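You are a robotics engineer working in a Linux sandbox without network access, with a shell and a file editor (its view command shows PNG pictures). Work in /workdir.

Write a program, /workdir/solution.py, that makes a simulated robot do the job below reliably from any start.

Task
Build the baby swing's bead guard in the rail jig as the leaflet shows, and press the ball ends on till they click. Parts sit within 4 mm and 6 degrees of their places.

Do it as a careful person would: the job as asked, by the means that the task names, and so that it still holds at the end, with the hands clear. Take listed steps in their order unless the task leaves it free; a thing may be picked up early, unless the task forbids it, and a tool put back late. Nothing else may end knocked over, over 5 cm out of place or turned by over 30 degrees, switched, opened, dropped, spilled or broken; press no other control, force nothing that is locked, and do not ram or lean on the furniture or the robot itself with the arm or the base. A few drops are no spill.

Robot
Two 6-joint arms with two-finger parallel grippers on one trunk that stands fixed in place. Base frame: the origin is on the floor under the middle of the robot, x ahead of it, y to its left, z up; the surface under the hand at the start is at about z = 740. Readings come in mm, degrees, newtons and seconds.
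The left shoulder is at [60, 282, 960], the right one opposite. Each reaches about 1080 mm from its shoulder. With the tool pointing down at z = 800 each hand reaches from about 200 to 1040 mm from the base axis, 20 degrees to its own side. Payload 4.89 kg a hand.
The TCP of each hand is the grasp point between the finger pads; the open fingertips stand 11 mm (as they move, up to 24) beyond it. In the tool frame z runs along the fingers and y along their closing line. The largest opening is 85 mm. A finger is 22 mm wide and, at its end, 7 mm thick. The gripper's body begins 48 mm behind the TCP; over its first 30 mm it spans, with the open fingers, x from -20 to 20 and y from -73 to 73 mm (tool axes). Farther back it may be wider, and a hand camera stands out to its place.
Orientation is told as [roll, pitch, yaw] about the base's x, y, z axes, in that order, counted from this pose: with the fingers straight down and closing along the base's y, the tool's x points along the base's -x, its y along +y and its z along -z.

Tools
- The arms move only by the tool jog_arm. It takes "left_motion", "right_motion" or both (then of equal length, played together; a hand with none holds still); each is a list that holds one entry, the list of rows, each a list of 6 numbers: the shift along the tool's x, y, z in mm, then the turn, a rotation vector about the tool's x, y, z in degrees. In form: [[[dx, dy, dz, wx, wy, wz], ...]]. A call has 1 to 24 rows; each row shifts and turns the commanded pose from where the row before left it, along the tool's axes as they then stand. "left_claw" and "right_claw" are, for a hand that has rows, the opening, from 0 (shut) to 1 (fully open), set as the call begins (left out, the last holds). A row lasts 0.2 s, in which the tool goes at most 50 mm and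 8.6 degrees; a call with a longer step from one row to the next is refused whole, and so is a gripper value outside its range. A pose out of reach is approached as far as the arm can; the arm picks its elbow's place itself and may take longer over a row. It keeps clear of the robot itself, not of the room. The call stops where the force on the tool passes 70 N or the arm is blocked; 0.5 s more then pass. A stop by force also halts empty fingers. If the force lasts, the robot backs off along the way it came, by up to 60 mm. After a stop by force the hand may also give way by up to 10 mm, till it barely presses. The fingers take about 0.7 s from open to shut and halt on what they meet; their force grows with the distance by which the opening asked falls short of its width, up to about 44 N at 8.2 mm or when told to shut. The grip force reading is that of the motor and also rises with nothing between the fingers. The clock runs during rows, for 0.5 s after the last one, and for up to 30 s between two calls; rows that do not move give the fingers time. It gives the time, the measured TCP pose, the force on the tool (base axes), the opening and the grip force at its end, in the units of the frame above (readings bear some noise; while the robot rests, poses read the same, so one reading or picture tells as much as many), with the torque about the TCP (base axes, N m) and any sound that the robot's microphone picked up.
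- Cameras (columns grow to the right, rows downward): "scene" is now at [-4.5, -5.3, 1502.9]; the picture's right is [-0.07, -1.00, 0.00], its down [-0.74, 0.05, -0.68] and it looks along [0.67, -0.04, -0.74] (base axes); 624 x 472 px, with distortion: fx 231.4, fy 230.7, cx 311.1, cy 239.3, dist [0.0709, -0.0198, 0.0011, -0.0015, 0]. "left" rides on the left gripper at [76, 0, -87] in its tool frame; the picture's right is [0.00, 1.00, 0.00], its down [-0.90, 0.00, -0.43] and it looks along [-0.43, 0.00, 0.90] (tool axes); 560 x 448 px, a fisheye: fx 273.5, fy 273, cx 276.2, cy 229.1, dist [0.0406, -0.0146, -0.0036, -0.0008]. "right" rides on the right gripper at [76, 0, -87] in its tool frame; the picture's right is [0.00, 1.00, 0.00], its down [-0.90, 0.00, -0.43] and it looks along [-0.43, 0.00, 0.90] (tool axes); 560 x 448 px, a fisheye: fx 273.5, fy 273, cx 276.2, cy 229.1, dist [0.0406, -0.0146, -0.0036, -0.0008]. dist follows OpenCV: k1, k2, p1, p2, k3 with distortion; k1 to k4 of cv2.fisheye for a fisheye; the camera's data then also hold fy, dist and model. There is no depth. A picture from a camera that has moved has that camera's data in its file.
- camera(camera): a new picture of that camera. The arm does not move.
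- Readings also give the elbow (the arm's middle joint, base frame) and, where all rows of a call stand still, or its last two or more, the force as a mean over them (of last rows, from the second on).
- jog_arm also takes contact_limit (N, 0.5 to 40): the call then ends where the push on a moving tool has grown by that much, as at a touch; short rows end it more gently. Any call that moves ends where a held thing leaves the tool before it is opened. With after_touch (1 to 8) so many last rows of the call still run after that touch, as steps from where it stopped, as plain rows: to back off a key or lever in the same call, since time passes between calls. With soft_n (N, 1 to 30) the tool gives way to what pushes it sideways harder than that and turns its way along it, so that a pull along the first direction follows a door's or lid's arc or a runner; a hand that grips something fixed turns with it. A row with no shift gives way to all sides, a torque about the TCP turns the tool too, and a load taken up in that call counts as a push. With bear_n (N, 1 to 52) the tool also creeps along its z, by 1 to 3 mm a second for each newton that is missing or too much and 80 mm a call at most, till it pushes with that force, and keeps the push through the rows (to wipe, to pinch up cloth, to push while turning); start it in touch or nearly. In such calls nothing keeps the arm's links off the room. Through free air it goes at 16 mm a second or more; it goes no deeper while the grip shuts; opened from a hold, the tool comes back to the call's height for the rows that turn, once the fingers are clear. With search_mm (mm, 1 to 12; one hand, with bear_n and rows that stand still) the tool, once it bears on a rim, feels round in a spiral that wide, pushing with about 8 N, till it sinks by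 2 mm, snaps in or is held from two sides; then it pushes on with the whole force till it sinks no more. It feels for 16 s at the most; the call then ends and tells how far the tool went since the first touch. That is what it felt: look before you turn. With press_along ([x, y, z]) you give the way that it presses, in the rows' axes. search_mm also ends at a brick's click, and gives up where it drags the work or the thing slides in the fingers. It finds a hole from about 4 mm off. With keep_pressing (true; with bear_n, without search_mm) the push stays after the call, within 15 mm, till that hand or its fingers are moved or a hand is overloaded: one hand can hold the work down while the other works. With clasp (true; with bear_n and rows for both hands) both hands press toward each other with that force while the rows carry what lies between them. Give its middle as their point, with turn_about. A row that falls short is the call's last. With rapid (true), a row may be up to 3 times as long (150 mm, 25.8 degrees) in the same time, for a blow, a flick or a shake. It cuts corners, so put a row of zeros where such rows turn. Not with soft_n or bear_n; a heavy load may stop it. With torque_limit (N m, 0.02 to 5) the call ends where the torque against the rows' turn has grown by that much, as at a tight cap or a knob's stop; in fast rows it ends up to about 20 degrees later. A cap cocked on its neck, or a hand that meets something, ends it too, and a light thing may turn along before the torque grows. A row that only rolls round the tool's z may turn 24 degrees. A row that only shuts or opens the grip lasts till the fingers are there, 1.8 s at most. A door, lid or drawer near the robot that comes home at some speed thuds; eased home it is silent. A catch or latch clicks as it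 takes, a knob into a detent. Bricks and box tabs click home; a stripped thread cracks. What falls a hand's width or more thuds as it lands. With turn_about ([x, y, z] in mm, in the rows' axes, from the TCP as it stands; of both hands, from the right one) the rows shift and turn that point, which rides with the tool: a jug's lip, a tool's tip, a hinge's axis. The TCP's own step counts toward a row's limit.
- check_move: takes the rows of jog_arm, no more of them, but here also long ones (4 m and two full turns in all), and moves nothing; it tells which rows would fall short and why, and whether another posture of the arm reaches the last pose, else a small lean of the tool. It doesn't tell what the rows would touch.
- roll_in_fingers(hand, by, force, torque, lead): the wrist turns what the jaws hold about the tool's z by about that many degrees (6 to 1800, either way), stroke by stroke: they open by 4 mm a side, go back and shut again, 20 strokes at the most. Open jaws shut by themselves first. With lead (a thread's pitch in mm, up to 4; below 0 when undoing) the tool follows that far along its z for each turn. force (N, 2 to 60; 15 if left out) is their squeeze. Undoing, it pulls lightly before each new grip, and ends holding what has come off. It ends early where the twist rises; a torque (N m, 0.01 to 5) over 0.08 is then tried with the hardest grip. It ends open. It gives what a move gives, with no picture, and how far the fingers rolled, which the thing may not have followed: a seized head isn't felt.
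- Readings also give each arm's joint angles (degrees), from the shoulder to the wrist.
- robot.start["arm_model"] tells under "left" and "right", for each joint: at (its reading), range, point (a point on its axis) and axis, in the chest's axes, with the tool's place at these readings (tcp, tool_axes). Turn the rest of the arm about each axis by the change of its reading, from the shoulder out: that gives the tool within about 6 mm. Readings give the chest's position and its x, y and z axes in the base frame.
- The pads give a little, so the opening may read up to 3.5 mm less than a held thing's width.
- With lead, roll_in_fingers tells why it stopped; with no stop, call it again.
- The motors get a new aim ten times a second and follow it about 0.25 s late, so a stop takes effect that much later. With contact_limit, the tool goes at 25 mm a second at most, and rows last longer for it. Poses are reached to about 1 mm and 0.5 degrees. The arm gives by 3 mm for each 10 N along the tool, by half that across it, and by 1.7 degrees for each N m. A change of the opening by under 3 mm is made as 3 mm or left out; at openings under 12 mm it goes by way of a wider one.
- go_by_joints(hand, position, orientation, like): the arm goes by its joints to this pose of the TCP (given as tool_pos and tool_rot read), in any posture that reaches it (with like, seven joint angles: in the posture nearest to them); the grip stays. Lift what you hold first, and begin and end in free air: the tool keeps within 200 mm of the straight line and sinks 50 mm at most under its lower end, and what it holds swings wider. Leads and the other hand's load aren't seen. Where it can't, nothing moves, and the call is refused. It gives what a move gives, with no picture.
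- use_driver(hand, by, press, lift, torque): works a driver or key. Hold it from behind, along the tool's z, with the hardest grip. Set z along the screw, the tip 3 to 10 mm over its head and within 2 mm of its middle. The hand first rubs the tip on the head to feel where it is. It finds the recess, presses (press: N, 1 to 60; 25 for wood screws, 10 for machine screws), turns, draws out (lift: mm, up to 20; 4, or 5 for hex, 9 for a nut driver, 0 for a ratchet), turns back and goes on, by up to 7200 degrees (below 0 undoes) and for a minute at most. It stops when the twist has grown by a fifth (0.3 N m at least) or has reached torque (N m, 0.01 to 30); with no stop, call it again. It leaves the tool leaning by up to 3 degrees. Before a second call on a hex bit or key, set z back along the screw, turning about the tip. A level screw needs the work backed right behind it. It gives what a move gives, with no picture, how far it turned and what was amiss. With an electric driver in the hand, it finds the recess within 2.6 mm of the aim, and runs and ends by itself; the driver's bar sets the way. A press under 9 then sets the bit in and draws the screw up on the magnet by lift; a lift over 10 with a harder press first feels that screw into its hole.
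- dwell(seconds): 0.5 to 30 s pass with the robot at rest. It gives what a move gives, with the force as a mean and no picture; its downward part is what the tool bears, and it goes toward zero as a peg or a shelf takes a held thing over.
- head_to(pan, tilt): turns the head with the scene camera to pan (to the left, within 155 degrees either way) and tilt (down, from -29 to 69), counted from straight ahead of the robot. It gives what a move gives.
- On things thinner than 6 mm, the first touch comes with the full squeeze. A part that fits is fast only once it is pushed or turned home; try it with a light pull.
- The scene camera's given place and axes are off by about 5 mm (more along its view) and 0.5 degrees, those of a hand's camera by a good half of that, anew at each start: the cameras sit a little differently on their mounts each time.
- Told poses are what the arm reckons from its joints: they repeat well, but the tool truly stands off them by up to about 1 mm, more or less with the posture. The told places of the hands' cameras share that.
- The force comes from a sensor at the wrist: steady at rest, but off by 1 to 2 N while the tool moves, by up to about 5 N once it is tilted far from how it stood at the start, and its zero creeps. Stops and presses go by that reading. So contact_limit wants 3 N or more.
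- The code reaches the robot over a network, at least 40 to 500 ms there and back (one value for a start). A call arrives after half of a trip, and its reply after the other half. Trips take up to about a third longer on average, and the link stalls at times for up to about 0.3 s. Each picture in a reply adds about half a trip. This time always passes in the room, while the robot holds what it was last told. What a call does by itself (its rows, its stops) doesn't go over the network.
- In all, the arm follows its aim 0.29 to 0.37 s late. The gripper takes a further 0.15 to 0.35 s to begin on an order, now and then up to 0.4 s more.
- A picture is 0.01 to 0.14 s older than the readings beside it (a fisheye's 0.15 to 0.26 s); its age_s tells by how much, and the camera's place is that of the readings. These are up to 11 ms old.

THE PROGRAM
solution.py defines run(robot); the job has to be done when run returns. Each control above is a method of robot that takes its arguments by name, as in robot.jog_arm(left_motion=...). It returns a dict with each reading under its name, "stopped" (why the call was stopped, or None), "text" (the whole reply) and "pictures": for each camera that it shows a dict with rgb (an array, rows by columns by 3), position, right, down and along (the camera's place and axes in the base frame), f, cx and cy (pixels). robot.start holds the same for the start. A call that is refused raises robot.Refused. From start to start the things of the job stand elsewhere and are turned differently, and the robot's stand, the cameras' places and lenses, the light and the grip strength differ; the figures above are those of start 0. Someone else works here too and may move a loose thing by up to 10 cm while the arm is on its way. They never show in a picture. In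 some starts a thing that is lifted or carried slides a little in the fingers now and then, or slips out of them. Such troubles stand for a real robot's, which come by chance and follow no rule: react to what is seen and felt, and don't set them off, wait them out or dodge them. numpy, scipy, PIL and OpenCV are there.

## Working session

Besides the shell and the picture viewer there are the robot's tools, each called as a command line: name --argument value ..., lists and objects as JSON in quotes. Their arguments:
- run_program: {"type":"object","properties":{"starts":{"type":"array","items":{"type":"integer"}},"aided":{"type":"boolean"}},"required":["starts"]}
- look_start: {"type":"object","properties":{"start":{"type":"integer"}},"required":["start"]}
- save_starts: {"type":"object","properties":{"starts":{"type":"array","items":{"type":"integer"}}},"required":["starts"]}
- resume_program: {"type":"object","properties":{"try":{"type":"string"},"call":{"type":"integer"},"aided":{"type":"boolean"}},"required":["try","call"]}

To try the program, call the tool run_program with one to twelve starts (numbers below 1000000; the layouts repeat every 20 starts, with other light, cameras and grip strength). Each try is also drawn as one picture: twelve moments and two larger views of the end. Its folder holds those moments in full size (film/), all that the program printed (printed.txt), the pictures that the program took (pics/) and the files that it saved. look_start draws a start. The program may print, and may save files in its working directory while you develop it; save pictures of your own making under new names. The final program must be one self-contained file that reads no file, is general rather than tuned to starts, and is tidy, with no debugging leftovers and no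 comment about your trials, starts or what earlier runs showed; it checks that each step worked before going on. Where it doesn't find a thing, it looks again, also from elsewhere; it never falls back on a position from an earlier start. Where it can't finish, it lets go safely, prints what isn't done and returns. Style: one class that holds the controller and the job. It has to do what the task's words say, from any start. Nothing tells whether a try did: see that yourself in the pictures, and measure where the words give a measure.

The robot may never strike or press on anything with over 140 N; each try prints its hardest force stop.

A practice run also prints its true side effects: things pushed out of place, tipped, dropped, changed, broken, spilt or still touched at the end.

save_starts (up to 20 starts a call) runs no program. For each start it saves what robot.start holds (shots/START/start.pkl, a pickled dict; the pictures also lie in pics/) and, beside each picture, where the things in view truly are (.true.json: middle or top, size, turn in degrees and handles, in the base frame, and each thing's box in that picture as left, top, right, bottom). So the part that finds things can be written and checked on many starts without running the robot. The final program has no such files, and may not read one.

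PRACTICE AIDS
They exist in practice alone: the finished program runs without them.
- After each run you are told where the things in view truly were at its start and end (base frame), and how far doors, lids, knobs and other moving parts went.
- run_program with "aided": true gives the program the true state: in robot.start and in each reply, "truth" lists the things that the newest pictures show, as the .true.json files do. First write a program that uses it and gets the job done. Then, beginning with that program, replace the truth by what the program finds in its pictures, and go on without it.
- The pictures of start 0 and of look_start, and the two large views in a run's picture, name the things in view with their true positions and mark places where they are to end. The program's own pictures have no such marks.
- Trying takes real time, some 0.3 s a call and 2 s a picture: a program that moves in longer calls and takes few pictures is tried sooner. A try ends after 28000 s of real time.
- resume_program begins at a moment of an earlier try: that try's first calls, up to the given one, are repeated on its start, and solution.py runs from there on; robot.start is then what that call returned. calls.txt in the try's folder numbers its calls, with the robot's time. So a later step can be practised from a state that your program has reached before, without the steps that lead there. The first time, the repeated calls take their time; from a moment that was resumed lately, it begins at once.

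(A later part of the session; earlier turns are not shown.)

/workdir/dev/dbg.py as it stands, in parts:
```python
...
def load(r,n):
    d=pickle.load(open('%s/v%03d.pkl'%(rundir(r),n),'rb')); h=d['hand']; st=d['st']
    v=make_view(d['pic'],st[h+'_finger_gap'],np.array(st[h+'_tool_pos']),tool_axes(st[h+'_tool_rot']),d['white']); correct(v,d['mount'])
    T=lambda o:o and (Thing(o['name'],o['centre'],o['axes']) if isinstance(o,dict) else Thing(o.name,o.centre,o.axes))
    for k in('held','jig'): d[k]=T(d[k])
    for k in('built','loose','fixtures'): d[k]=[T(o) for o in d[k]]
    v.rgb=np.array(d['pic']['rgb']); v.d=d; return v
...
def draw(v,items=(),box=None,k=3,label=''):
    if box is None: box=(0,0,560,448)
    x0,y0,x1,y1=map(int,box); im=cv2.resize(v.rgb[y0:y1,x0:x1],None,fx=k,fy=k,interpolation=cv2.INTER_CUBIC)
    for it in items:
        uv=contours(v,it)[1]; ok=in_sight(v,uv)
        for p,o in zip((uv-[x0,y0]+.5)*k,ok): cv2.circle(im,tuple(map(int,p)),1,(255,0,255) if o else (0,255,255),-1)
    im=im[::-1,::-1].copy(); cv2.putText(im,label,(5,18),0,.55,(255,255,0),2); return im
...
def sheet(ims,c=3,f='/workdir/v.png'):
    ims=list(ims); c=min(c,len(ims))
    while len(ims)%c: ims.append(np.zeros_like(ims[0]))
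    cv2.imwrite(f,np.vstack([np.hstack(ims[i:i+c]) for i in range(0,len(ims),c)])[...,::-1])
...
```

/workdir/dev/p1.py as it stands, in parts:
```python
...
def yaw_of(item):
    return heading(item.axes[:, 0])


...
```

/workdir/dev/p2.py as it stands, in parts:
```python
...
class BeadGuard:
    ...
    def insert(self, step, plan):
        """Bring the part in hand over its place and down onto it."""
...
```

run_program --starts '[212,220,221,222,223,224,225,226,227,228,229,230]'

```text
start 212: the program ran to its end; ended at 763 s after 497 calls; force stops 0; side effects: none; picture: runs/020_start212/film.png
truly, at the start (base frame, mm): dark bottom rail middle [485.0, 102.0, 753.0], turned 97.0 degrees; green disc bead middle [707.0, -212.0, 748.0], turned 85.0 degrees; blue barrel bead middle [759.0, -325.0, 753.0], turned 73.0 degrees; green disc bead middle [387.0, 120.0, 748.0], turned 67.0 degrees; plain barrel bead middle [463.0, 362.0, 753.0], turned 35.0 degrees; yellow disc bead middle [670.0, 361.0, 748.0], turned 108.0 degrees; plain barrel bead middle [422.0, 298.0, 753.0], turned -52.0 degrees; red cube bead middle [654.0, 250.0, 753.0], turned 112.0 degrees; plain barrel bead middle [774.0, 311.0, 753.0], turned 147.0 degrees; red cube bead middle [596.0, 278.0, 753.0], turned 168.0 degrees; blue barrel bead middle [416.0, -171.0, 753.0], turned 39.0 degrees; red cube bead middle [711.0, 204.0, 753.0], turned 125.0 degrees; blue barrel bead middle [486.0, -63.0, 753.0], turned 13.0 degrees; pale top rail middle [693.0, 25.0, 750.0], turned -98.0 degrees; guard spindle middle [551.0, -191.0, 821.0], turned -92.0 degrees; guard spindle middle [595.0, -192.0, 821.0], turned -92.0 degrees
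truly, at the end (base frame, mm): dark bottom rail middle [600.0, 30.0, 765.0], turned 90.0 degrees; green disc bead middle [599.0, 110.0, 786.0], turned 49.0 degrees; blue barrel bead middle [600.0, -50.0, 859.0], turned 74.0 degrees; green disc bead middle [600.0, -50.0, 786.0], turned 36.0 degrees; plain barrel bead middle [600.0, 110.0, 807.0], turned 30.0 degrees; yellow disc bead middle [600.0, 30.0, 812.0], turned 76.0 degrees; plain barrel bead middle [601.0, -50.0, 807.0], turned -63.0 degrees; red cube bead middle [601.0, -50.0, 833.0], turned 90.0 degrees; plain barrel bead middle [600.0, 30.0, 833.0], turned 165.0 degrees; red cube bead middle [600.0, 110.0, 833.0], turned -178.0 degrees; blue barrel bead middle [600.0, 30.0, 791.0], turned -4.0 degrees; red cube bead middle [600.0, 30.0, 859.0], turned 90.0 degrees; blue barrel bead middle [600.0, 110.0, 859.0], turned 14.0 degrees; pale top rail middle [600.0, 30.0, 882.0], turned 90.0 degrees; guard spindle middle [600.0, 30.0, 830.0], turned -94.0 degrees; guard spindle middle [600.0, -50.0, 830.0], turned -96.0 degrees
Setback: the dark rail is not where it was.
The bead guard is built.

start 220: the program ran to its end; ended at 856 s after 470 calls; force stops 0; side effects: none; picture: runs/020_start220/film.png
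truly, at the start (base frame, mm): dark bottom rail middle [673.0, 24.0, 753.0], turned -93.0 degrees; green disc bead middle [661.0, -177.0, 748.0], turned 57.0 degrees; blue barrel bead middle [637.0, -304.0, 753.0], turned -110.0 degrees; green disc bead middle [476.0, 209.0, 748.0], turned 24.0 degrees; plain barrel bead middle [753.0, 257.0, 753.0], turned 1.0 degrees; yellow disc bead middle [607.0, 173.0, 748.0], turned 5.0 degrees; plain barrel bead middle [593.0, 86.0, 753.0], turned 28.0 degrees; red cube bead middle [854.0, 127.0, 753.0], turned 47.0 degrees; plain barrel bead middle [780.0, 208.0, 753.0], turned 65.0 degrees; red cube bead middle [883.0, 245.0, 753.0], turned 68.0 degrees; blue barrel bead middle [612.0, 15.0, 753.0], turned -100.0 degrees; red cube bead middle [689.0, 200.0, 753.0], turned 93.0 degrees; blue barrel bead middle [552.0, -268.0, 753.0], turned 64.0 degrees; pale top rail middle [861.0, -54.0, 750.0], turned -88.0 degrees; guard spindle middle [700.0, -259.0, 821.0], turned -99.0 degrees; guard spindle middle [745.0, -266.0, 821.0], turned -99.0 degrees
truly, at the end (base frame, mm): dark bottom rail middle [750.0, -21.0, 765.0], turned -90.0 degrees; green disc bead middle [750.0, -100.0, 786.0], turned 25.0 degrees; blue barrel bead middle [750.0, -101.0, 859.0], turned -110.0 degrees; green disc bead middle [750.0, 60.0, 786.0], turned -5.0 degrees; plain barrel bead middle [750.0, -100.0, 807.0], turned 7.0 degrees; yellow disc bead middle [750.0, -21.0, 812.0], turned -20.0 degrees; plain barrel bead middle [750.0, 59.0, 807.0], turned 36.0 degrees; red cube bead middle [751.0, -21.0, 859.0], turned 90.0 degrees; plain barrel bead middle [750.0, -21.0, 833.0], turned 63.0 degrees; red cube bead middle [750.0, -100.0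, 833.0], turned 91.0 degrees; blue barrel bead middle [750.0, 59.0, 859.0], turned -100.0 degrees; red cube bead middle [750.0, 60.0, 833.0], turned 91.0 degrees; blue barrel bead middle [750.0, -21.0, 791.0], turned 60.0 degrees; pale top rail middle [750.0, -21.0, 882.0], turned 90.0 degrees; guard spindle middle [750.0, -100.0, 830.0], turned -99.0 degrees; ball end middle [750.0, 59.0, 905.0], turned -4.0 degrees
Setback: the ball did not come between the fingers.
The bead guard is built.

start 221: the program ran to its end; ended at 691 s after 448 calls; force stops 0; side effects: none; picture: runs/020_start221/film.png
truly, at the start (base frame, mm): dark bottom rail middle [508.0, 94.0, 753.0], turned -94.0 degrees; green disc bead middle [369.0, 150.0, 748.0], turned 94.0 degrees; blue barrel bead middle [717.0, -236.0, 753.0], turned 59.0 degrees; green disc bead middle [544.0, 303.0, 748.0], turned -168.0 degrees; plain barrel bead middle [785.0, 326.0, 753.0], turned -74.0 degrees; yellow disc bead middle [297.0, 257.0, 748.0], turned -160.0 degrees; plain barrel bead middle [425.0, 418.0, 753.0], turned 88.0 degrees; red cube bead middle [644.0, 286.0, 753.0], turned -61.0 degrees; plain barrel bead middle [423.0, 300.0, 753.0], turned -103.0 degrees; red cube bead middle [634.0, 354.0, 753.0], turned 25.0 degrees; blue barrel bead middle [456.0, -143.0, 753.0], turned 172.0 degrees; red cube bead middle [397.0, 236.0, 753.0], turned -90.0 degrees; blue barrel bead middle [481.0, -75.0, 753.0], turned -78.0 degrees; pale top rail middle [676.0, 120.0, 750.0], turned -92.0 degrees; guard spindle middle [552.0, -128.0, 821.0], turned -100.0 degrees; guard spindle middle [597.0, -136.0, 821.0], turned -100.0 degrees
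truly, at the end (base frame, mm): dark bottom rail middle [601.0, 79.0, 765.0], turned 90.0 degrees; green disc bead middle [601.0, 159.0, 786.0], turned 67.0 degrees; blue barrel bead middle [601.0, 79.0, 791.0], turned 20.0 degrees; green disc bead middle [601.0, -1.0, 786.0], turned 158.0 degrees; plain barrel bead middle [601.0, 79.0, 833.0], turned 1.0 degrees; yellow disc bead middle [601.0, 80.0, 812.0], turned 169.0 degrees; plain barrel bead middle [601.0, 160.0, 807.0], turned 56.0 degrees; red cube bead middle [601.0, 80.0, 859.0], turned 0.0 degrees; plain barrel bead middle [601.0, -1.0, 807.0], turned -99.0 degrees; red cube bead middle [601.0, -1.0, 833.0], turned 0.0 degrees; blue barrel bead middle [601.0, 0.0, 859.0], turned 171.0 degrees; red cube bead middle [601.0, 159.0, 833.0], turned -90.0 degrees; blue barrel bead middle [601.0, 160.0, 859.0], turned -79.0 degrees; pale top rail middle [601.0, 79.0, 882.0], turned -90.0 degrees; guard spindle middle [601.0, -1.0, 830.0], turned -101.0 degrees; guard spindle middle [601.0, 79.0, 830.0], turned -103.0 degrees
The bead guard is built.

start 222: the program ran to its end; ended at 837 s after 521 calls; force stops 2, the hardest at 70 N; side effects: none; picture: runs/020_start222/film.png
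truly, at the start (base frame, mm): dark bottom rail middle [382.0, 204.0, 753.0], turned 15.0 degrees; green disc bead middle [625.0, -265.0, 748.0], turned 82.0 degrees; blue barrel bead middle [412.0, -111.0, 753.0], turned -166.0 degrees; green disc bead middle [711.0, 190.0, 748.0], turned -21.0 degrees; plain barrel bead middle [725.0, 370.0, 753.0], turned 104.0 degrees; yellow disc bead middle [486.0, 28.0, 748.0], turned -27.0 degrees; plain barrel bead middle [505.0, 317.0, 753.0], turned 136.0 degrees; red cube bead middle [350.0, 345.0, 753.0], turned -99.0 degrees; plain barrel bead middle [580.0, 416.0, 753.0], turned 43.0 degrees; red cube bead middle [568.0, 305.0, 753.0], turned 117.0 degrees; blue barrel bead middle [328.0, -171.0, 753.0], turned 115.0 degrees; red cube bead middle [784.0, 418.0, 753.0], turned 29.0 degrees; blue barrel bead middle [468.0, -115.0, 753.0], turned 118.0 degrees; pale top rail middle [696.0, 14.0, 750.0], turned -92.0 degrees; guard spindle middle [637.0, -186.0, 821.0], turned -77.0 degrees; guard spindle middle [681.0, -176.0, 821.0], turned -77.0 degrees
truly, at the end (base frame, mm): dark bottom rail middle [599.0, 79.0, 765.0], turned 90.0 degrees; green disc bead middle [600.0, 159.0, 786.0], turned 35.0 degrees; blue barrel bead middle [600.0, 159.0, 859.0], turned -167.0 degrees; green disc bead middle [599.0, -1.0, 786.0], turned -94.0 degrees; plain barrel bead middle [600.0, 79.0, 833.0], turned 69.0 degrees; yellow disc bead middle [600.0, 78.0, 812.0], turned -62.0 degrees; plain barrel bead middle [600.0, 159.0, 807.0], turned 108.0 degrees; red cube bead middle [600.0, 159.0, 833.0], turned -89.0 degrees; plain barrel bead middle [600.0, -1.0, 807.0], turned 41.0 degrees; red cube bead middle [600.0,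 -2.0, 833.0], turned 90.0 degrees; blue barrel bead middle [600.0, -2.0, 859.0], turned 115.0 degrees; red cube bead middle [600.0, 79.0, 859.0], turned 1.0 degrees; blue barrel bead middle [600.0, 78.0, 791.0], turned 97.0 degrees; pale top rail middle [600.0, 78.0, 882.0], turned 90.0 degrees; ball end middle [600.0, 159.0, 905.0], turned -34.0 degrees; ball end middle [600.0, -2.0, 905.0], turned -173.0 degrees
Setback: the right hand did not get to its place (stopped in row 3 (right hand): the force on the tool passed its limit at 70 N (the readings are from after the stop); the commanded pose is now the measured one).
Setback: the right hand did not get to its place (stopped in row 3 (right hand): the force on the tool passed its limit at 70 N (the readings are from after the stop); the commanded pose is now the measured one).
Setback: the right hand did not get to its place (stopped in row 3 (right hand): the arm was blocked (hand on something outside); the commanded pose is now the measured one).
The bead guard is built.

start 223: the program ran to its end; ended at 881 s after 444 calls; force stops 0; side effects: none; picture: runs/020_start223/film.png
truly, at the start (base frame, mm): dark bottom rail middle [510.0, -130.0, 753.0], turned 76.0 degrees; green disc bead middle [392.0, -199.0, 748.0], turned -83.0 degrees; blue barrel bead middle [713.0, -424.0, 753.0], turned 167.0 degrees; green disc bead middle [416.0, -67.0, 748.0], turned 82.0 degrees; plain barrel bead middle [440.0, 62.0, 753.0], turned -13.0 degrees; yellow disc bead middle [603.0, 121.0, 748.0], turned 94.0 degrees; plain barrel bead middle [721.0, 132.0, 753.0], turned 82.0 degrees; red cube bead middle [754.0, 215.0, 753.0], turned 84.0 degrees; plain barrel bead middle [501.0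, 171.0, 753.0], turned 21.0 degrees; red cube bead middle [384.0, 97.0, 753.0], turned -162.0 degrees; blue barrel bead middle [458.0, -464.0, 753.0], turned -140.0 degrees; red cube bead middle [499.0, 35.0, 753.0], turned 23.0 degrees; blue barrel bead middle [504.0, -358.0, 753.0], turned -109.0 degrees; pale top rail middle [706.0, -95.0, 750.0], turned -84.0 degrees; guard spindle middle [594.0, -338.0, 821.0], turned -73.0 degrees; guard spindle middle [637.0, -325.0, 821.0], turned -73.0 degrees
truly, at the end (base frame, mm): dark bottom rail middle [600.0, -121.0, 765.0], turned -90.0 degrees; green disc bead middle [599.0, -41.0, 786.0], turned -101.0 degrees; blue barrel bead middle [599.0, -202.0, 859.0], turned 167.0 degrees; green disc bead middle [600.0, -201.0, 786.0], turned 72.0 degrees; plain barrel bead middle [600.0, -201.0, 807.0], turned -10.0 degrees; yellow disc bead middle [599.0, -121.0, 812.0], turned 67.0 degrees; plain barrel bead middle [599.0, -121.0, 833.0], turned 51.0 degrees; red cube bead middle [599.0, -41.0, 833.0], turned 93.0 degrees; plain barrel bead middle [599.0, -41.0, 807.0], turned -11.0 degrees; red cube bead middle [600.0, -201.0, 833.0], turned 180.0 degrees; blue barrel bead middle [599.0, -121.0, 791.0], turned 178.0 degrees; red cube bead middle [600.0, -122.0, 859.0], turned 1.0 degrees; blue barrel bead middle [599.0, -42.0, 859.0], turned -108.0 degrees; pale top rail middle [599.0, -122.0, 882.0], turned -90.0 degrees; guard spindle middle [600.0, -201.0, 830.0], turned -77.0 degrees; ball end middle [599.0, -122.0, 905.0], turned -98.0 degrees
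The bead guard is built.

start 224: the program ran to its end; ended at 694 s after 434 calls; force stops 0; side effects: none; picture: runs/020_start224/film.png
truly, at the start (base frame, mm): dark bottom rail middle [503.0, -173.0, 753.0], turned -71.0 degrees; green disc bead middle [843.0, -258.0, 748.0], turned -107.0 degrees; blue barrel bead middle [672.0, -317.0, 753.0], turned -17.0 degrees; green disc bead middle [602.0, 86.0, 748.0], turned 34.0 degrees; plain barrel bead middle [448.0, 358.0, 753.0], turned -168.0 degrees; yellow disc bead middle [565.0, 7.0, 748.0], turned 145.0 degrees; plain barrel bead middle [745.0, 374.0, 753.0], turned -68.0 degrees; red cube bead middle [800.0, 295.0, 753.0], turned 87.0 degrees; plain barrel bead middle [654.0, 320.0, 753.0], turned -102.0 degrees; red cube bead middle [599.0, 294.0, 753.0], turned 10.0 degrees; blue barrel bead middle [969.0, -250.0, 753.0], turned -79.0 degrees; red cube bead middle [569.0, 207.0, 753.0], turned -164.0 degrees; blue barrel bead middle [520.0, -346.0, 753.0], turned -14.0 degrees; pale top rail middle [803.0, -18.0, 750.0], turned 105.0 degrees; guard spindle middle [733.0, -189.0, 821.0], turned -89.0 degrees; guard spindle middle [778.0, -188.0, 821.0], turned -89.0 degrees
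truly, at the end (base frame, mm): dark bottom rail middle [699.0, 31.0, 765.0], turned 90.0 degrees; green disc bead middle [700.0, -50.0, 786.0], turned -86.0 degrees; blue barrel bead middle [700.0, 30.0, 791.0], turned -35.0 degrees; green disc bead middle [700.0, 111.0, 786.0], turned 32.0 degrees; plain barrel bead middle [700.0, 110.0, 807.0], turned -169.0 degrees; yellow disc bead middle [699.0, 30.0, 812.0], turned 120.0 degrees; plain barrel bead middle [699.0, -49.0, 807.0], turned -68.0 degrees; red cube bead middle [700.0, 111.0, 833.0], turned 90.0 degrees; plain barrel bead middle [700.0, 30.0, 833.0], turned -131.0 degrees; red cube bead middle [699.0, -49.0, 833.0], turned -1.0 degrees; blue barrel bead middle [699.0, -50.0, 859.0], turned -123.0 degrees; red cube bead middle [700.0, 30.0, 859.0], turned 179.0 degrees; blue barrel bead middle [700.0, 111.0, 859.0], turned -10.0 degrees; pale top rail middle [700.0, 30.0, 882.0], turned -90.0 degrees; guard spindle middle [699.0, -50.0, 830.0], turned -79.0 degrees; ball end middle [699.0, -50.0, 905.0], turned 0.0 degrees
The bead guard is built.

start 225: the program ran to its end; ended at 823 s after 471 calls; force stops 0; side effects: none; picture: runs/020_start225/film.png
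truly, at the start (base frame, mm): dark bottom rail middle [530.0, 79.0, 753.0], turned -89.0 degrees; green disc bead middle [390.0, -104.0, 748.0], turned -99.0 degrees; blue barrel bead middle [669.0, -251.0, 753.0], turned -14.0 degrees; green disc bead middle [444.0, 108.0, 748.0], turned -61.0 degrees; plain barrel bead middle [615.0, 332.0, 753.0], turned 39.0 degrees; yellow disc bead middle [508.0, 286.0, 748.0], turned 85.0 degrees; plain barrel bead middle [724.0, 272.0, 753.0], turned 51.0 degrees; red cube bead middle [635.0, 396.0, 753.0], turned 95.0 degrees; plain barrel bead middle [430.0, 397.0, 753.0], turned -80.0 degrees; red cube bead middle [844.0, 330.0, 753.0], turned -39.0 degrees; blue barrel bead middle [876.0, -228.0, 753.0], turned -11.0 degrees; red cube bead middle [585.0, 90.0, 753.0], turned 177.0 degrees; blue barrel bead middle [557.0, -170.0, 753.0], turned 93.0 degrees; pale top rail middle [746.0, 67.0, 750.0], turned -91.0 degrees; guard spindle middle [647.0, -141.0, 821.0], turned -107.0 degrees; guard spindle middle [690.0, -154.0, 821.0], turned -107.0 degrees
truly, at the end (base frame, mm): dark bottom rail middle [650.0, 80.0, 765.0], turned -90.0 degrees; green disc bead middle [650.0, 160.0, 786.0], turned -137.0 degrees; blue barrel bead middle [650.0, 160.0, 859.0], turned -13.0 degrees; green disc bead middle [650.0, 0.0, 786.0], turned -83.0 degrees; plain barrel bead middle [650.0, -1.0, 807.0], turned 32.0 degrees; yellow disc bead middle [650.0, 79.0, 812.0], turned 45.0 degrees; plain barrel bead middle [651.0, 160.0, 807.0], turned 66.0 degrees; red cube bead middle [651.0, 159.0, 833.0], turned 89.0 degrees; plain barrel bead middle [650.0, 80.0, 833.0], turned -78.0 degrees; red cube bead middle [650.0, -1.0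, 833.0], turned 0.0 degrees; blue barrel bead middle [650.0, -1.0, 859.0], turned -56.0 degrees; red cube bead middle [650.0, 80.0, 859.0], turned -180.0 degrees; blue barrel bead middle [650.0, 79.0, 791.0], turned 97.0 degrees; pale top rail middle [650.0, 80.0, 882.0], turned -90.0 degrees; guard spindle middle [650.0, -1.0, 830.0], turned -105.0 degrees; ball end middle [651.0, 160.0, 905.0], turned -138.0 degrees
Setback: the ball did not come between the fingers.
The bead guard is built.

start 226: the program ran to its end; ended at 726 s after 478 calls; force stops 0; side effects: none; picture: runs/020_start226/film.png
truly, at the start (base frame, mm): dark bottom rail middle [669.0, 58.0, 753.0], turned -91.0 degrees; green disc bead middle [665.0, -270.0, 748.0], turned 153.0 degrees; blue barrel bead middle [1014.0, -267.0, 753.0], turned 63.0 degrees; green disc bead middle [819.0, 357.0, 748.0], turned -43.0 degrees; plain barrel bead middle [600.0, 161.0, 753.0], turned 109.0 degrees; yellow disc bead middle [506.0, 346.0, 748.0], turned -23.0 degrees; plain barrel bead middle [903.0, 404.0, 753.0], turned 30.0 degrees; red cube bead middle [965.0, 372.0, 753.0], turned -169.0 degrees; plain barrel bead middle [805.0, 185.0, 753.0], turned 14.0 degrees; red cube bead middle [598.0, 330.0, 753.0], turned -64.0 degrees; blue barrel bead middle [591.0, -120.0, 753.0], turned -148.0 degrees; red cube bead middle [615.0, 231.0, 753.0], turned 51.0 degrees; blue barrel bead middle [617.0, -43.0, 753.0], turned 168.0 degrees; pale top rail middle [865.0, 87.0, 750.0], turned -88.0 degrees; guard spindle middle [733.0, -172.0, 821.0], turned -87.0 degrees; guard spindle middle [778.0, -169.0, 821.0], turned -87.0 degrees
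truly, at the end (base frame, mm): dark bottom rail middle [750.0, 80.0, 765.0], turned -90.0 degrees; green disc bead middle [749.0, 0.0, 786.0], turned 42.0 degrees; blue barrel bead middle [750.0, 0.0, 859.0], turned 62.0 degrees; green disc bead middle [750.0, 160.0, 786.0], turned -72.0 degrees; plain barrel bead middle [750.0, 160.0, 807.0], turned 105.0 degrees; yellow disc bead middle [749.0, 80.0, 812.0], turned -52.0 degrees; plain barrel bead middle [749.0, 80.0, 833.0], turned 38.0 degrees; red cube bead middle [749.0, 80.0, 859.0], turned -179.0 degrees; plain barrel bead middle [750.0, 0.0, 807.0], turned 10.0 degrees; red cube bead middle [750.0, 160.0, 833.0], turned -90.0 degrees; blue barrel bead middle [750.0, 160.0, 859.0], turned -147.0 degrees; red cube bead middle [750.0, 0.0, 833.0], turned 88.0 degrees; blue barrel bead middle [750.0, 80.0, 791.0], turned 172.0 degrees; pale top rail middle [750.0, 80.0, 882.0], turned 90.0 degrees; guard spindle middle [749.0, 0.0, 830.0], turned -84.0 degrees; guard spindle middle [749.0, 80.0, 830.0], turned -86.0 degrees
The bead guard is built.

start 227: the program ran to its end; ended at 639 s after 442 calls; force stops 0; side effects: none; picture: runs/020_start227/film.png
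truly, at the start (base frame, mm): dark bottom rail middle [513.0, -151.0, 753.0], turned -87.0 degrees; green disc bead middle [696.0, -425.0, 748.0], turned 4.0 degrees; blue barrel bead middle [397.0, -340.0, 753.0], turned -18.0 degrees; green disc bead middle [597.0, 94.0, 748.0], turned 34.0 degrees; plain barrel bead middle [532.0, 101.0, 753.0], turned 176.0 degrees; yellow disc bead middle [422.0, -64.0, 748.0], turned -102.0 degrees; plain barrel bead middle [449.0, 136.0, 753.0], turned 61.0 degrees; red cube bead middle [579.0, 160.0, 753.0], turned 99.0 degrees; plain barrel bead middle [615.0, 241.0, 753.0], turned -8.0 degrees; red cube bead middle [445.0, -185.0, 753.0], turned -170.0 degrees; blue barrel bead middle [371.0, -181.0, 753.0], turned 111.0 degrees; red cube bead middle [664.0, 122.0, 753.0], turned 101.0 degrees; blue barrel bead middle [586.0, -413.0, 753.0], turned 54.0 degrees; pale top rail middle [708.0, -70.0, 750.0], turned -101.0 degrees; guard spindle middle [613.0, -338.0, 821.0], turned -83.0 degrees; guard spindle middle [657.0, -332.0, 821.0], turned -83.0 degrees
truly, at the end (base frame, mm): dark bottom rail middle [600.0, -121.0, 765.0], turned 90.0 degrees; green disc bead middle [600.0, -41.0, 786.0], turned -7.0 degrees; blue barrel bead middle [601.0, -41.0, 859.0], turned -17.0 degrees; green disc bead middle [600.0, -200.0, 786.0], turned 52.0 degrees; plain barrel bead middle [600.0, -41.0, 807.0], turned -170.0 degrees; yellow disc bead middle [600.0, -121.0, 812.0], turned -130.0 degrees; plain barrel bead middle [600.0, -200.0, 807.0], turned 55.0 degrees; red cube bead middle [600.0, -40.0, 833.0], turned 90.0 degrees; plain barrel bead middle [601.0, -121.0, 833.0], turned -43.0 degrees; red cube bead middle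 [601.0, -201.0, 833.0], turned -180.0 degrees; blue barrel bead middle [600.0, -121.0, 791.0], turned 109.0 degrees; red cube bead middle [601.0, -120.0, 859.0], turned 90.0 degrees; blue barrel bead middle [601.0, -200.0, 859.0], turned 38.0 degrees; pale top rail middle [601.0, -121.0, 882.0], turned 90.0 degrees; guard spindle middle [601.0, -121.0, 830.0], turned -82.0 degrees; guard spindle middle [600.0, -41.0, 830.0], turned -86.0 degrees
The bead guard is built.

start 228: the program ran to its end; ended at 727 s after 465 calls; force stops 0; side effects: none; picture: runs/020_start228/film.png
truly, at the start (base frame, mm): dark bottom rail middle [513.0, -17.0, 753.0], turned -86.0 degrees; green disc bead middle [383.0, -177.0, 748.0], turned 36.0 degrees; blue barrel bead middle [728.0, -215.0, 753.0], turned -35.0 degrees; green disc bead middle [583.0, 296.0, 748.0], turned 94.0 degrees; plain barrel bead middle [472.0, 322.0, 753.0], turned 147.0 degrees; yellow disc bead middle [431.0, 41.0, 748.0], turned 127.0 degrees; plain barrel bead middle [427.0, 170.0, 753.0], turned 30.0 degrees; red cube bead middle [513.0, 155.0, 753.0], turned 98.0 degrees; plain barrel bead middle [634.0, 260.0, 753.0], turned -5.0 degrees; red cube bead middle [453.0, -116.0, 753.0], turned 51.0 degrees; blue barrel bead middle [371.0, -81.0, 753.0], turned -169.0 degrees; red cube bead middle [384.0, 233.0, 753.0], turned 164.0 degrees; blue barrel bead middle [443.0, 105.0, 753.0], turned -86.0 degrees; pale top rail middle [695.0, 7.0, 750.0], turned -107.0 degrees; guard spindle middle [523.0, -212.0, 821.0], turned -84.0 degrees; guard spindle middle [568.0, -208.0, 821.0], turned -84.0 degrees
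truly, at the end (base frame, mm): dark bottom rail middle [599.0, 30.0, 765.0], turned -90.0 degrees; green disc bead middle [599.0, 110.0, 786.0], turned -2.0 degrees; blue barrel bead middle [600.0, -50.0, 859.0], turned -34.0 degrees; green disc bead middle [600.0, -50.0, 786.0], turned 69.0 degrees; plain barrel bead middle [600.0, 110.0, 807.0], turned 115.0 degrees; yellow disc bead middle [599.0, 30.0, 812.0], turned 82.0 degrees; plain barrel bead middle [599.0, 30.0, 833.0], turned 37.0 degrees; red cube bead middle [599.0, 110.0, 833.0], turned 90.0 degrees; plain barrel bead middle [600.0, -50.0, 807.0], turned -11.0 degrees; red cube bead middle [600.0, 30.0, 859.0], turned 89.0 degrees; blue barrel bead middle [599.0, 30.0, 791.0], turned 161.0 degrees; red cube bead middle [600.0, -50.0, 833.0], turned 179.0 degrees; blue barrel bead middle [600.0, 110.0, 859.0], turned -86.0 degrees; pale top rail middle [600.0, 30.0, 882.0], turned -90.0 degrees; guard spindle middle [600.0, 30.0, 830.0], turned -82.0 degrees; guard spindle middle [600.0, -50.0, 830.0], turned -83.0 degrees
Setback: the ball did not come between the fingers.
The bead guard is built.

start 229: the program ran to its end; ended at 815 s after 442 calls; force stops 0; side effects: none; picture: runs/020_start229/film.png
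truly, at the start (base frame, mm): dark bottom rail middle [642.0, -86.0, 753.0], turned -70.0 degrees; green disc bead middle [857.0, -350.0, 748.0], turned 166.0 degrees; blue barrel bead middle [991.0, -311.0, 753.0], turned 34.0 degrees; green disc bead middle [515.0, 74.0, 748.0], turned 61.0 degrees; plain barrel bead middle [872.0, 284.0, 753.0], turned -29.0 degrees; yellow disc bead middle [511.0, 154.0, 748.0], turned 109.0 degrees; plain barrel bead middle [589.0, 120.0, 753.0], turned 87.0 degrees; red cube bead middle [582.0, 233.0, 753.0], turned -112.0 degrees; plain barrel bead middle [788.0, 290.0, 753.0], turned 66.0 degrees; red cube bead middle [762.0, 218.0, 753.0], turned -36.0 degrees; blue barrel bead middle [486.0, -143.0, 753.0], turned 34.0 degrees; red cube bead middle [1005.0, 251.0, 753.0], turned -55.0 degrees; blue barrel bead middle [931.0, -285.0, 753.0], turned -83.0 degrees; pale top rail middle [847.0, 32.0, 750.0], turned 103.0 degrees; guard spindle middle [761.0, -242.0, 821.0], turned -98.0 degrees; guard spindle middle [805.0, -248.0, 821.0], turned -98.0 degrees
truly, at the end (base frame, mm): dark bottom rail middle [749.0, -19.0, 765.0], turned 90.0 degrees; green disc bead middle [749.0, -100.0, 786.0], turned 145.0 degrees; blue barrel bead middle [749.0, -100.0, 859.0], turned 19.0 degrees; green disc bead middle [749.0, 61.0, 786.0], turned 22.0 degrees; plain barrel bead middle [750.0, -20.0, 833.0], turned -35.0 degrees; yellow disc bead middle [750.0, -20.0, 812.0], turned 72.0 degrees; plain barrel bead middle [750.0, -100.0, 807.0], turned 81.0 degrees; red cube bead middle [749.0, 61.0, 833.0], turned -89.0 degrees; plain barrel bead middle [749.0, 61.0, 807.0], turned 65.0 degrees; red cube bead middle [750.0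, -99.0, 833.0], turned -1.0 degrees; blue barrel bead middle [750.0, -20.0, 791.0], turned 34.0 degrees; red cube bead middle [749.0, -20.0, 859.0], turned 0.0 degrees; blue barrel bead middle [749.0, 61.0, 859.0], turned -98.0 degrees; pale top rail middle [749.0, -20.0, 882.0], turned 90.0 degrees; guard spindle middle [749.0, -99.0, 830.0], turned -99.0 degrees; guard spindle middle [749.0, -19.0, 830.0], turned -101.0 degrees
The bead guard is built.

start 230: the program ran to its end; ended at 720 s after 436 calls; force stops 0; side effects: none; picture: runs/020_start230/film.png
truly, at the start (base frame, mm): dark bottom rail middle [603.0, -12.0, 753.0], turned 88.0 degrees; green disc bead middle [738.0, -264.0, 748.0], turned -31.0 degrees; blue barrel bead middle [611.0, -188.0, 753.0], turned -130.0 degrees; green disc bead middle [937.0, 337.0, 748.0], turned -46.0 degrees; plain barrel bead middle [782.0, 219.0, 753.0], turned -83.0 degrees; yellow disc bead middle [779.0, 331.0, 748.0], turned 133.0 degrees; plain barrel bead middle [579.0, 193.0, 753.0], turned -114.0 degrees; red cube bead middle [447.0, 239.0, 753.0], turned -95.0 degrees; plain barrel bead middle [487.0, 375.0, 753.0], turned -101.0 degrees; red cube bead middle [588.0, 276.0, 753.0], turned 157.0 degrees; blue barrel bead middle [491.0, 72.0, 753.0], turned -3.0 degrees; red cube bead middle [497.0, 280.0, 753.0], turned 33.0 degrees; blue barrel bead middle [544.0, 6.0, 753.0], turned 150.0 degrees; pale top rail middle [815.0, 51.0, 750.0], turned -101.0 degrees; guard spindle middle [736.0, -179.0, 821.0], turned -85.0 degrees; guard spindle middle [780.0, -175.0, 821.0], turned -85.0 degrees
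truly, at the end (base frame, mm): dark bottom rail middle [699.0, 29.0, 765.0], turned -90.0 degrees; green disc bead middle [699.0, 109.0, 786.0], turned -69.0 degrees; blue barrel bead middle [699.0, 110.0, 859.0], turned -131.0 degrees; green disc bead middle [700.0, -51.0, 786.0], turned -48.0 degrees; plain barrel bead middle [700.0, -51.0, 807.0], turned -81.0 degrees; yellow disc bead middle [700.0, 29.0, 812.0], turned 102.0 degrees; plain barrel bead middle [699.0, 29.0, 833.0], turned -117.0 degrees; red cube bead middle [699.0, 109.0, 833.0], turned -90.0 degrees; plain barrel bead middle [699.0, 109.0, 807.0], turned -98.0 degrees; red cube bead middle [700.0, -51.0, 833.0], turned 179.0 degrees; blue barrel bead middle [700.0, -51.0, 859.0], turned -2.0 degrees; red cube bead middle [699.0, 29.0, 859.0], turned 0.0 degrees; blue barrel bead middle [699.0, 29.0, 791.0], turned 140.0 degrees; pale top rail middle [699.0, 30.0, 882.0], turned -90.0 degrees; guard spindle middle [699.0, 109.0, 830.0], turned -83.0 degrees; guard spindle middle [699.0, 29.0, 830.0], turned -84.0 degrees
The bead guard is built.
```

```bash
cd /workdir; grep -n -B14 -A8 SETBACK runs/020_start222/log.txt | cut -c1-210 | head -90
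```

```text
363-672   heard None stopped in row 5 (right hand): the force on the tool changed by as much as was asked; the  [599.4,77.7,920.9,0.4,0.0,0.0] [-0.1, 0.9, 0.8] 27.6
364-672   lowered 0 [599.4,77.7,920.9,0.4,0.0,0.0] lowest 916.4
365-675   pressed 22 [599.2,78.3,915.5,0.3,-0.3,-0.1] [-0.7, -0.6, 21.4] False
366-679   view 102
367-679   measure ball [600.0,78.9,903.5] d [0.7,0.7] 89.9 sup 0.81 seen 1.00 match 0.90
368-679   travel 3 z 949.7 cost 0.0 [599.3,78.2,969.9,0.0,0.0,0.0]
369-681   view 103
370-681   sight [599.4,79.2,759.0] 89.9 sup 0.81 seen 0.46
371-685   heard None stopped in row 4 (right hand): the force on the tool changed by as much as was asked; the  [599.9,80.0,941.4,0.1,-0.2,0.0] [0.2, 0.0, 1.3] 0.0
372-687   heard snap None [600.8,80.3,939.0,0.4,-0.8,0.0] [-0.5, 0.6, 26.3] 0.0
373-687   pressed 26 [600.8,80.3,939.0,0.4,-0.8,0.0] [-0.5, 0.6, 26.3] True
374-689 STEP ('ball', -80) right cost 3 yaw 0/0 lean 0 shift 0 gap 42 [907.3,-244.6,750.5]
375-689   travel 3 z 960.0 cost 0.0 [907.3,-244.6,827.2,0.0,0.0,0.0]
376-695   heard None stopped in row 3 (right hand): the force on the tool passed its limit at 70 N (the reading [909.5,-244.1,953.5,-0.8,-4.3,0.2] [-1.6, 1.0, -1.7] 42.0
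377:695 SETBACK the right hand did not get to its place (stopped in row 3 (right hand): the force on the tool passed its limit at 70 N (the readings are from after the stop); the commanded pose is now the measu
378-695   travel 3 z 953.5 cost 0.0 [401.3,4.4,1050.0,0.0,0.0,0.0]
379-700   view 104
380-700   travel 3 z 1050.0 cost 0.0 [611.3,4.4,1050.0,0.0,0.0,0.0]
381-702   view 105
382-702   travel 3 z 1049.6 cost 0.0 [691.3,-225.6,1050.0,0.0,0.0,0.0]
383-705   view 106
384-705   travel 3 z 1049.8 cost 0.0 [441.3,-215.6,1050.0,0.0,0.0,0.0]
385-708   view 107
--
398-726   view 112
399-726   measure ball [600.2,-2.1,903.5] d [0.9,-1.3] 89.9 sup 0.24 seen 1.00 match 0.24
400-726   travel 3 z 1008.4 cost 0.0 [524.3,-50.8,1009.5,0.0,-35.0,0.0]
401-729   view 113
402-729   measure ball [600.5,-1.2,903.5] d [1.1,-0.5] 89.9 sup 0.29 seen 1.00 match 0.18
403-729 STEP ('ball', -80) right cost 3 yaw 0/0 lean 0 shift 0 gap 42 [907.4,-244.7,750.5]
404-729   travel 3 z 1009.4 cost 0.0 [500.0,480.0,1050.0,0.0,0.0,0.0]
405-734   travel 3 z 827.2 cost 0.0 [907.4,-244.7,827.2,0.0,0.0,0.0]
406-739   view 114
407-739   measure ball [907.6,-244.3,750.5] d [0.1,0.4] 0.0 sup 1.00 seen 1.00 match 0.97
408-744   view 115
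409-744   hold [-0.2,0.3,16.7] d [0.2,0.3,0.0] [0.0,0.0,0.0] sup 0.94 seen 0.67 gap 27.6
410-746   travel 3 z 949.3 cost 0.0 [599.1,-1.1,949.3,0.0,-0.1,0.0]
411-747   heard None stopped in row 3 (right hand): the force on the tool passed its limit at 70 N (the reading [906.8,-243.9,840.0,0.0,0.0,-0.4] [-0.4, 0.5, -0.5] 27.6
412:747 SETBACK the right hand did not get to its place (stopped in row 3 (right hand): the force on the tool passed its limit at 70 N (the readings are from after the stop); the commanded pose is now the measu
413-749   heard None stopped in row 3 (right hand): the arm was blocked (hand on something outside); the comman [893.4,-243.4,833.2,0.0,0.8,-0.4] [0.2, 0.4, -0.1] 27.6
414:749 SETBACK the right hand did not get to its place (stopped in row 3 (right hand): the arm was blocked (hand on something outside); the commanded pose is now the measured one)
415-751   travel 3 z 812.2 cost 0.0 [500.0,-200.4,812.2,0.0,-0.1,0.0]
416-756   view 116
417-756   hold [-0.9,0.6,17.7] d [-0.7,0.3,1.0] [-0.1,0.1,0.0] sup 1.00 seen 0.66 gap 27.6
418-760   heard None stopped in row 7 (right hand): the force on the tool changed by as much as was asked; the  [499.3,-200.3,767.3,-0.3,-0.2,0.1] [0.5, 0.5, 0.4] 27.6
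419-760   lowered 0 [499.3,-200.3,767.3,-0.3,-0.2,0.1] lowest 764.1
420-764   travel 3 z 900.2 cost 0.0 [422.4,-74.4,1050.0,0.0,0.0,0.0]
421-768   view 117
422-768   travel 3 z 1050.0 cost 0.0 [632.4,-74.4,1050.0,0.0,0.0,0.0]
```

```bash
cd /workdir; for s in 220 225 228; do grep -B5 SETBACK runs/020_start$s/log.txt | cut -c1-200; done; head -3 runs/020_start220/calls.txt; grep -h -A8 "STEP ('ball" runs/020_*/log.txt | grep hold | sed 's/.*gap//' | sort -n | tr '\n' ' '
```

```text
756   measure ball [749.1,-19.9,903.5] d [-0.1,0.9] 90.1 sup 1.00 seen 1.00 match 0.88
756 STEP ('ball', -80) right cost 0 yaw 0/0 lean 0 shift 0 gap 42 [866.4,-244.2,750.5]
756   travel 3 z 960.0 cost 0.0 [866.4,-244.2,827.2,0.0,0.0,0.0]
762   view 103
762   measure ball [866.3,-243.0,750.5] d [-0.1,1.2] 0.0 sup 0.86 seen 1.00 match 0.91
771 SETBACK the ball did not come between the fingers
724 STEP ('ball', -80) right cost 0 yaw 0/0 lean 0 shift 0 gap 42 [813.0,-265.8,750.5]
724   travel 3 z 960.0 cost 0.0 [500.0,480.0,1050.0,0.0,0.0,0.0]
730   travel 3 z 827.2 cost 0.0 [813.0,-265.8,827.2,0.0,0.0,0.0]
735   view 102
735   measure ball [813.1,-265.6,750.5] d [0.1,0.2] 0.0 sup 1.00 seen 1.00 match 0.98
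744 SETBACK the ball did not come between the fingers
606 STEP ('ball', 0) right cost 0 yaw 0/0 lean 0 shift 0 gap 42 [842.0,-295.6,750.5]
606   travel 3 z 960.0 cost 0.0 [500.0,480.0,1050.0,0.0,0.0,0.0]
611   travel 3 z 827.2 cost 0.0 [842.0,-295.6,827.2,0.0,0.0,0.0]
616   view 98
616   measure ball [842.8,-295.1,750.5] d [0.7,0.5] 0.0 sup 0.93 seen 1.00 match 0.96
623 SETBACK the ball did not come between the fingers
1 2.5 s jog_arm
2 5.3 s jog_arm
3 5.7 s camera
 27.2  27.2  27.2  27.2  27.2  27.2  27.2  27.2  27.2  27.2  27.2  27.2  27.2  27.3  27.3  27.3  27.3  27.3  27.3  27.4  27.5  27.5  27.5  27.5  27.5  27.5  27.5  27.5  27.5  27.5  27.5  27.5  27.5  27.5  27.5  27.5  27.5  27.6  27.6  27.6  27.6  27.6  27.6  27.6  27.6  27.6  27.6  27.6  27.7  27.7  27.7  27.7  27.7  27.8  27.8  27.8  27.8  27.8 
```

```bash
cd /workdir; grep -E "found ball|found stand|  jig" runs/020_start222/log.txt | head -12; sed -n 422,470p runs/020_start222/log.txt | grep -v " view " | cut -c1-160; cd dev; cat > /tmp/x.py <<'E'
import sys; sys.path.insert(0,'/workdir/dev')
from dbg import *
r='020_start222'
for n in (2,30,103,106,114,115):
    v=load(r,n); L=v.d['fixtures'][2] if v.d['fixtures'] else None; print(n,L and (L.centre.round(),round(yaw_of(L),1)))
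ims=[]
for n in (106,114,115):
    v=load(r,n); ims.append(draw(v,[v.d['fixtures'][2]],k=1,label=str(n)))
sheet(ims)
E
python /tmp/x.py; grep -A3 -i leaflet /workdir/shots/2/pics/000_scene.true.json | head -30
```

```text
26   jig [595.9,78.7,759.0] sup 0.45
26   found stand [679.7,-175.9,754.0] 13.7 q 0.58
26   found ball [904.6,-245.1,750.5] 0.0 q 0.90
26   found ball [462.6,-251.6,750.5] 0.0 q 0.87
26   found ball [783.1,-257.5,750.5] 0.0 q 0.86
91   jig [600.0,80.3,759.0] sup 0.97
91   found stand [680.1,-175.6,754.0] 13.3 q 0.59
91   found ball [907.3,-244.6,750.5] 0.0 q 0.90
91   found ball [463.6,-250.2,750.5] 0.0 q 0.89
91   found ball [783.9,-258.0,750.5] 0.0 q 0.88
721   found stand [680.5,-175.4,754.0] 13.5 q 0.64
721   found ball [907.4,-244.7,750.5] 0.0 q 0.92
768   travel 3 z 1050.0 cost 0.0 [632.4,-74.4,1050.0,0.0,0.0,0.0]
770   travel 3 z 1049.9 cost 0.0 [712.4,-304.4,1050.0,0.0,0.0,0.0]
773   travel 3 z 1048.8 cost 0.0 [462.4,-294.4,1050.0,0.0,0.0,0.0]
776   travel 3 z 1048.8 cost 0.0 [500.0,-480.0,1050.0,0.0,0.0,0.0]
778   travel 3 z 1049.7 cost 0.0 [422.4,145.6,1050.0,0.0,0.0,0.0]
781   travel 3 z 1050.0 cost 0.0 [632.4,145.6,1050.0,0.0,0.0,0.0]
783   travel 3 z 1049.4 cost 0.0 [712.4,375.6,1050.0,0.0,0.0,0.0]
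786   travel 3 z 1048.9 cost 0.0 [462.4,365.6,1050.0,0.0,0.0,0.0]
789   found stand [680.2,-175.3,754.0] 13.5 q 0.76
789   found ball [500.0,-199.6,750.5] 0.0 q 0.89
789   travel 3 z 1009.5 cost 0.0 [524.3,39.2,1009.5,0.0,-35.0,0.0]
794   measure ball [600.8,-1.5,903.5] d [1.5,-0.7] 89.9 sup 0.31 seen 1.00 match 0.24
794   travel 3 z 1009.4 cost 0.0 [524.3,-50.8,1009.5,0.0,-35.0,0.0]
796   measure ball [601.0,-1.8,903.5] d [1.7,-1.0] 89.9 sup 0.27 seen 1.00 match 0.24
796 STEP ('ball', -80) left cost 0 yaw 0/0 lean 0 shift 0 gap 42 [500.0,-199.6,750.5]
796   travel 3 z 827.2 cost 0.0 [500.0,-199.6,827.2,0.0,0.0,0.0]
800   measure ball [499.3,-200.3,750.5] d [-0.7,-0.7] 0.0 sup 0.84 seen 1.00 match 0.98
806   hold [0.0,0.4,16.2] d [0.3,0.4,0.0] [0.0,0.0,0.0] sup 0.81 seen 0.70 gap 27.6
807   travel 3 z 948.8 cost 0.0 [599.3,-1.2,948.8,0.0,-0.1,0.0]
811   hold [-0.5,0.5,17.0] d [-0.5,0.1,0.8] [0.0,0.2,0.0] sup 0.97 seen 0.70 gap 27.6
811   sight [599.4,78.2,759.0] 90.0 sup 0.84 seen 0.41
815   heard None stopped in row 5 (left hand): the force on the tool changed by as much as was asked; the c [599.0,-2.2,920.9,0.0,-0.1,0.0] [0.1, 0.6, 2.2] 27.6
815   lowered 0 [599.0,-2.2,920.9,0.0,-0.1,0.0] lowest 916.5
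817   pressed 22 [599.6,-2.7,915.9,0.0,-0.3,0.1] [-0.8, 0.7, 21.3] False
822   measure ball [599.7,-1.9,903.5] d [0.4,-0.1] 90.0 sup 0.90 seen 1.00 match 0.90
822   travel 3 z 950.0 cost 0.0 [599.3,-1.8,969.9,0.0,0.0,0.0]
824   sight [599.8,78.5,759.0] 90.1 sup 0.92 seen 0.40
828   heard None stopped in row 4 (left hand): the force on the tool changed by as much as was asked; the c [600.1,-2.0,942.1,-0.1,-0.2,0.1] [0.1, 0.0, 2.0] 0.0
830   heard snap None [601.8,-2.5,939.6,-0.5,-0.8,0.1] [0.3, -0.1, 25.3] 0.0
830   pressed 26 [601.8,-2.5,939.6,-0.5,-0.8,0.1] [0.3, -0.1, 25.3] True
832   travel 3 z 964.2 cost 0.0 [500.0,480.0,1050.0,0.0,0.0,0.0]
2 (array([768.,  75., 740.]), 0.3)
30 (array([771.,  77., 740.]), 1.1)
103 (array([771.,  77., 740.]), 1.1)
106 (array([771.,  77., 740.]), 1.1)
114 (array([771.,  77., 740.]), 1.1)
115 (array([771.,  77., 740.]), 1.1)
```

View /workdir/v.png

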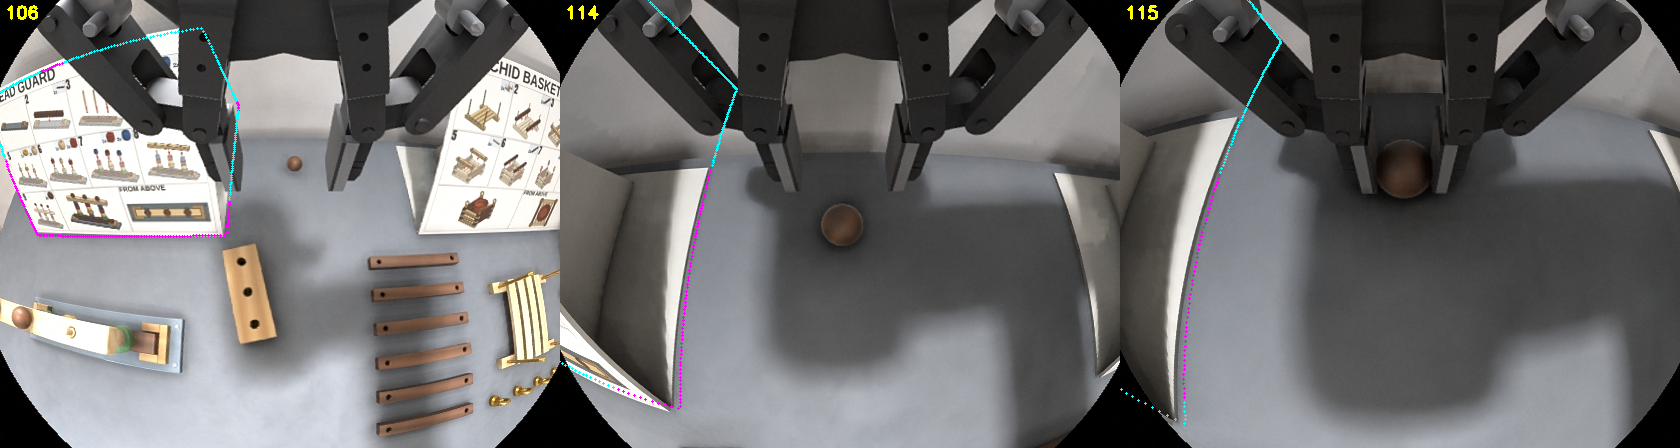

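```bash
cd /workdir; grep -A12 "STEP.*907\|STEP.*90[0-9]\.[0-9],-24" runs/017_start2/log.txt | cut -c1-170; ls runs/020_start222 | grep -v pkl; ls runs/020_start222/film; grep -n -E " (68[6-9]|69[0-6]|74[4-9]|75[0-1])\.[0-9] s" runs/020_start222/calls.txt; cd dev; cat > /tmp/x.py <<'E'
import sys; sys.path.insert(0,'/workdir/dev')
from dbg import *
r='020_start222'
for n in (103,104,114,115,116):
    st=load(r,n).d['st']; print(n,*[(k,st[k]) for k in st if 'joint' in k or 'elbow' in k or 'tool_pos' in k])
E
python /tmp/x.py
```

```text
calls.txt
film
film.png
log.txt
pics
printed.txt
solution.py
00_0s.png
01_33s.png
02_56s.png
03_97s.png
04_146s.png
05_205s.png
06_256s.png
07_358s.png
08_492s.png
09_643s.png
10_716s.png
11_837s.png
422:422 686.7 s jog_arm
423:423 688.1 s jog_arm
424:424 689.1 s jog_arm
425:425 691.0 s jog_arm
426:426 693.8 s jog_arm
427:427 694.9 s jog_arm
458:458 744.4 s jog_arm
459:459 744.5 s camera
460:460 745.9 s jog_arm
461:461 747.1 s jog_arm
462:462 749.0 s jog_arm
463:463 750.6 s jog_arm
103 ('left_tool_pos', [500.0, 479.4, 1050.1]) ('left_joint angles', [-24.9, -7.8, 0.0, 111.0, 103.2, 90.6, -24.8]) ('left_elbow', [10.1, 389.0, 1381.0]) ('right_tool_pos', [599.2, 77.9, 970.3]) ('right_joint angles', [32.1, 34.8, 0.0, 69.4, 104.0, 89.8, 32.2]) ('right_elbow', [261.8, -284.9, 1309.1]) ("right joints allow a turn about the tool's z of", [140.0, -200.0])
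104 ('left_tool_pos', [500.1, 479.4, 1050.1]) ('left_joint angles', [-24.9, -7.8, 0.0, 111.0, 103.2, 90.6, -24.8]) ('left_elbow', [10.1, 389.0, 1381.1]) ('right_tool_pos', [402.3, 4.1, 1050.2]) ('right_joint angles', [36.8, 6.3, 0.0, 97.1, 103.4, 89.8, 36.7]) ('right_elbow', [93.1, -387.1, 1382.1]) ("right joints allow a turn about the tool's z of", [130.0, -210.0])
114 ('left_tool_pos', [500.1, 480.0, 1049.8]) ('left_joint angles', [-25.3, -7.9, 0.0, 111.0, 103.2, 90.0, -24.9]) ('left_elbow', [10.1, 389.0, 1381.1]) ('right_tool_pos', [909.3, -246.1, 827.7]) ('right_joint angles', [2.7, 61.9, 0.0, 41.5, 103.4, 90.0, 2.6]) ('right_elbow', [434.0, -396.0, 1160.0]) ("right joints allow a turn about the tool's z of", [170.0, -170.0])
115 ('left_tool_pos', [500.1, 479.8, 1049.8]) ('left_joint angles', [-25.3, -7.9, 0.0, 111.0, 103.2, 90.1, -24.9]) ('left_elbow', [10.1, 389.0, 1381.1]) ('right_tool_pos', [907.2, -244.7, 767.2]) ('right_joint angles', [2.8, 65.0, 0.0, 44.6, 109.6, 90.0, 3.2]) ('right_elbow', [443.9, -394.1, 1139.9]) ("right joints allow a turn about the tool's z of", [170.0, -170.0])
116 ('left_tool_pos', [500.2, 480.1, 1049.7]) ('left_joint angles', [-25.3, -7.8, 0.0, 111.0, 103.2, 90.1, -24.9]) ('left_elbow', [11.2, 389.0, 1380.9]) ('right_tool_pos', [501.1, -200.2, 811.7]) ('right_joint angles', [10.6, 18.3, 0.0, 123.9, 142.3, 89.8, 10.6]) ('right_elbow', [190.2, -388.1, 1363.0]) ("right joints allow a turn about the tool's z of", [160.0, -180.0])
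```

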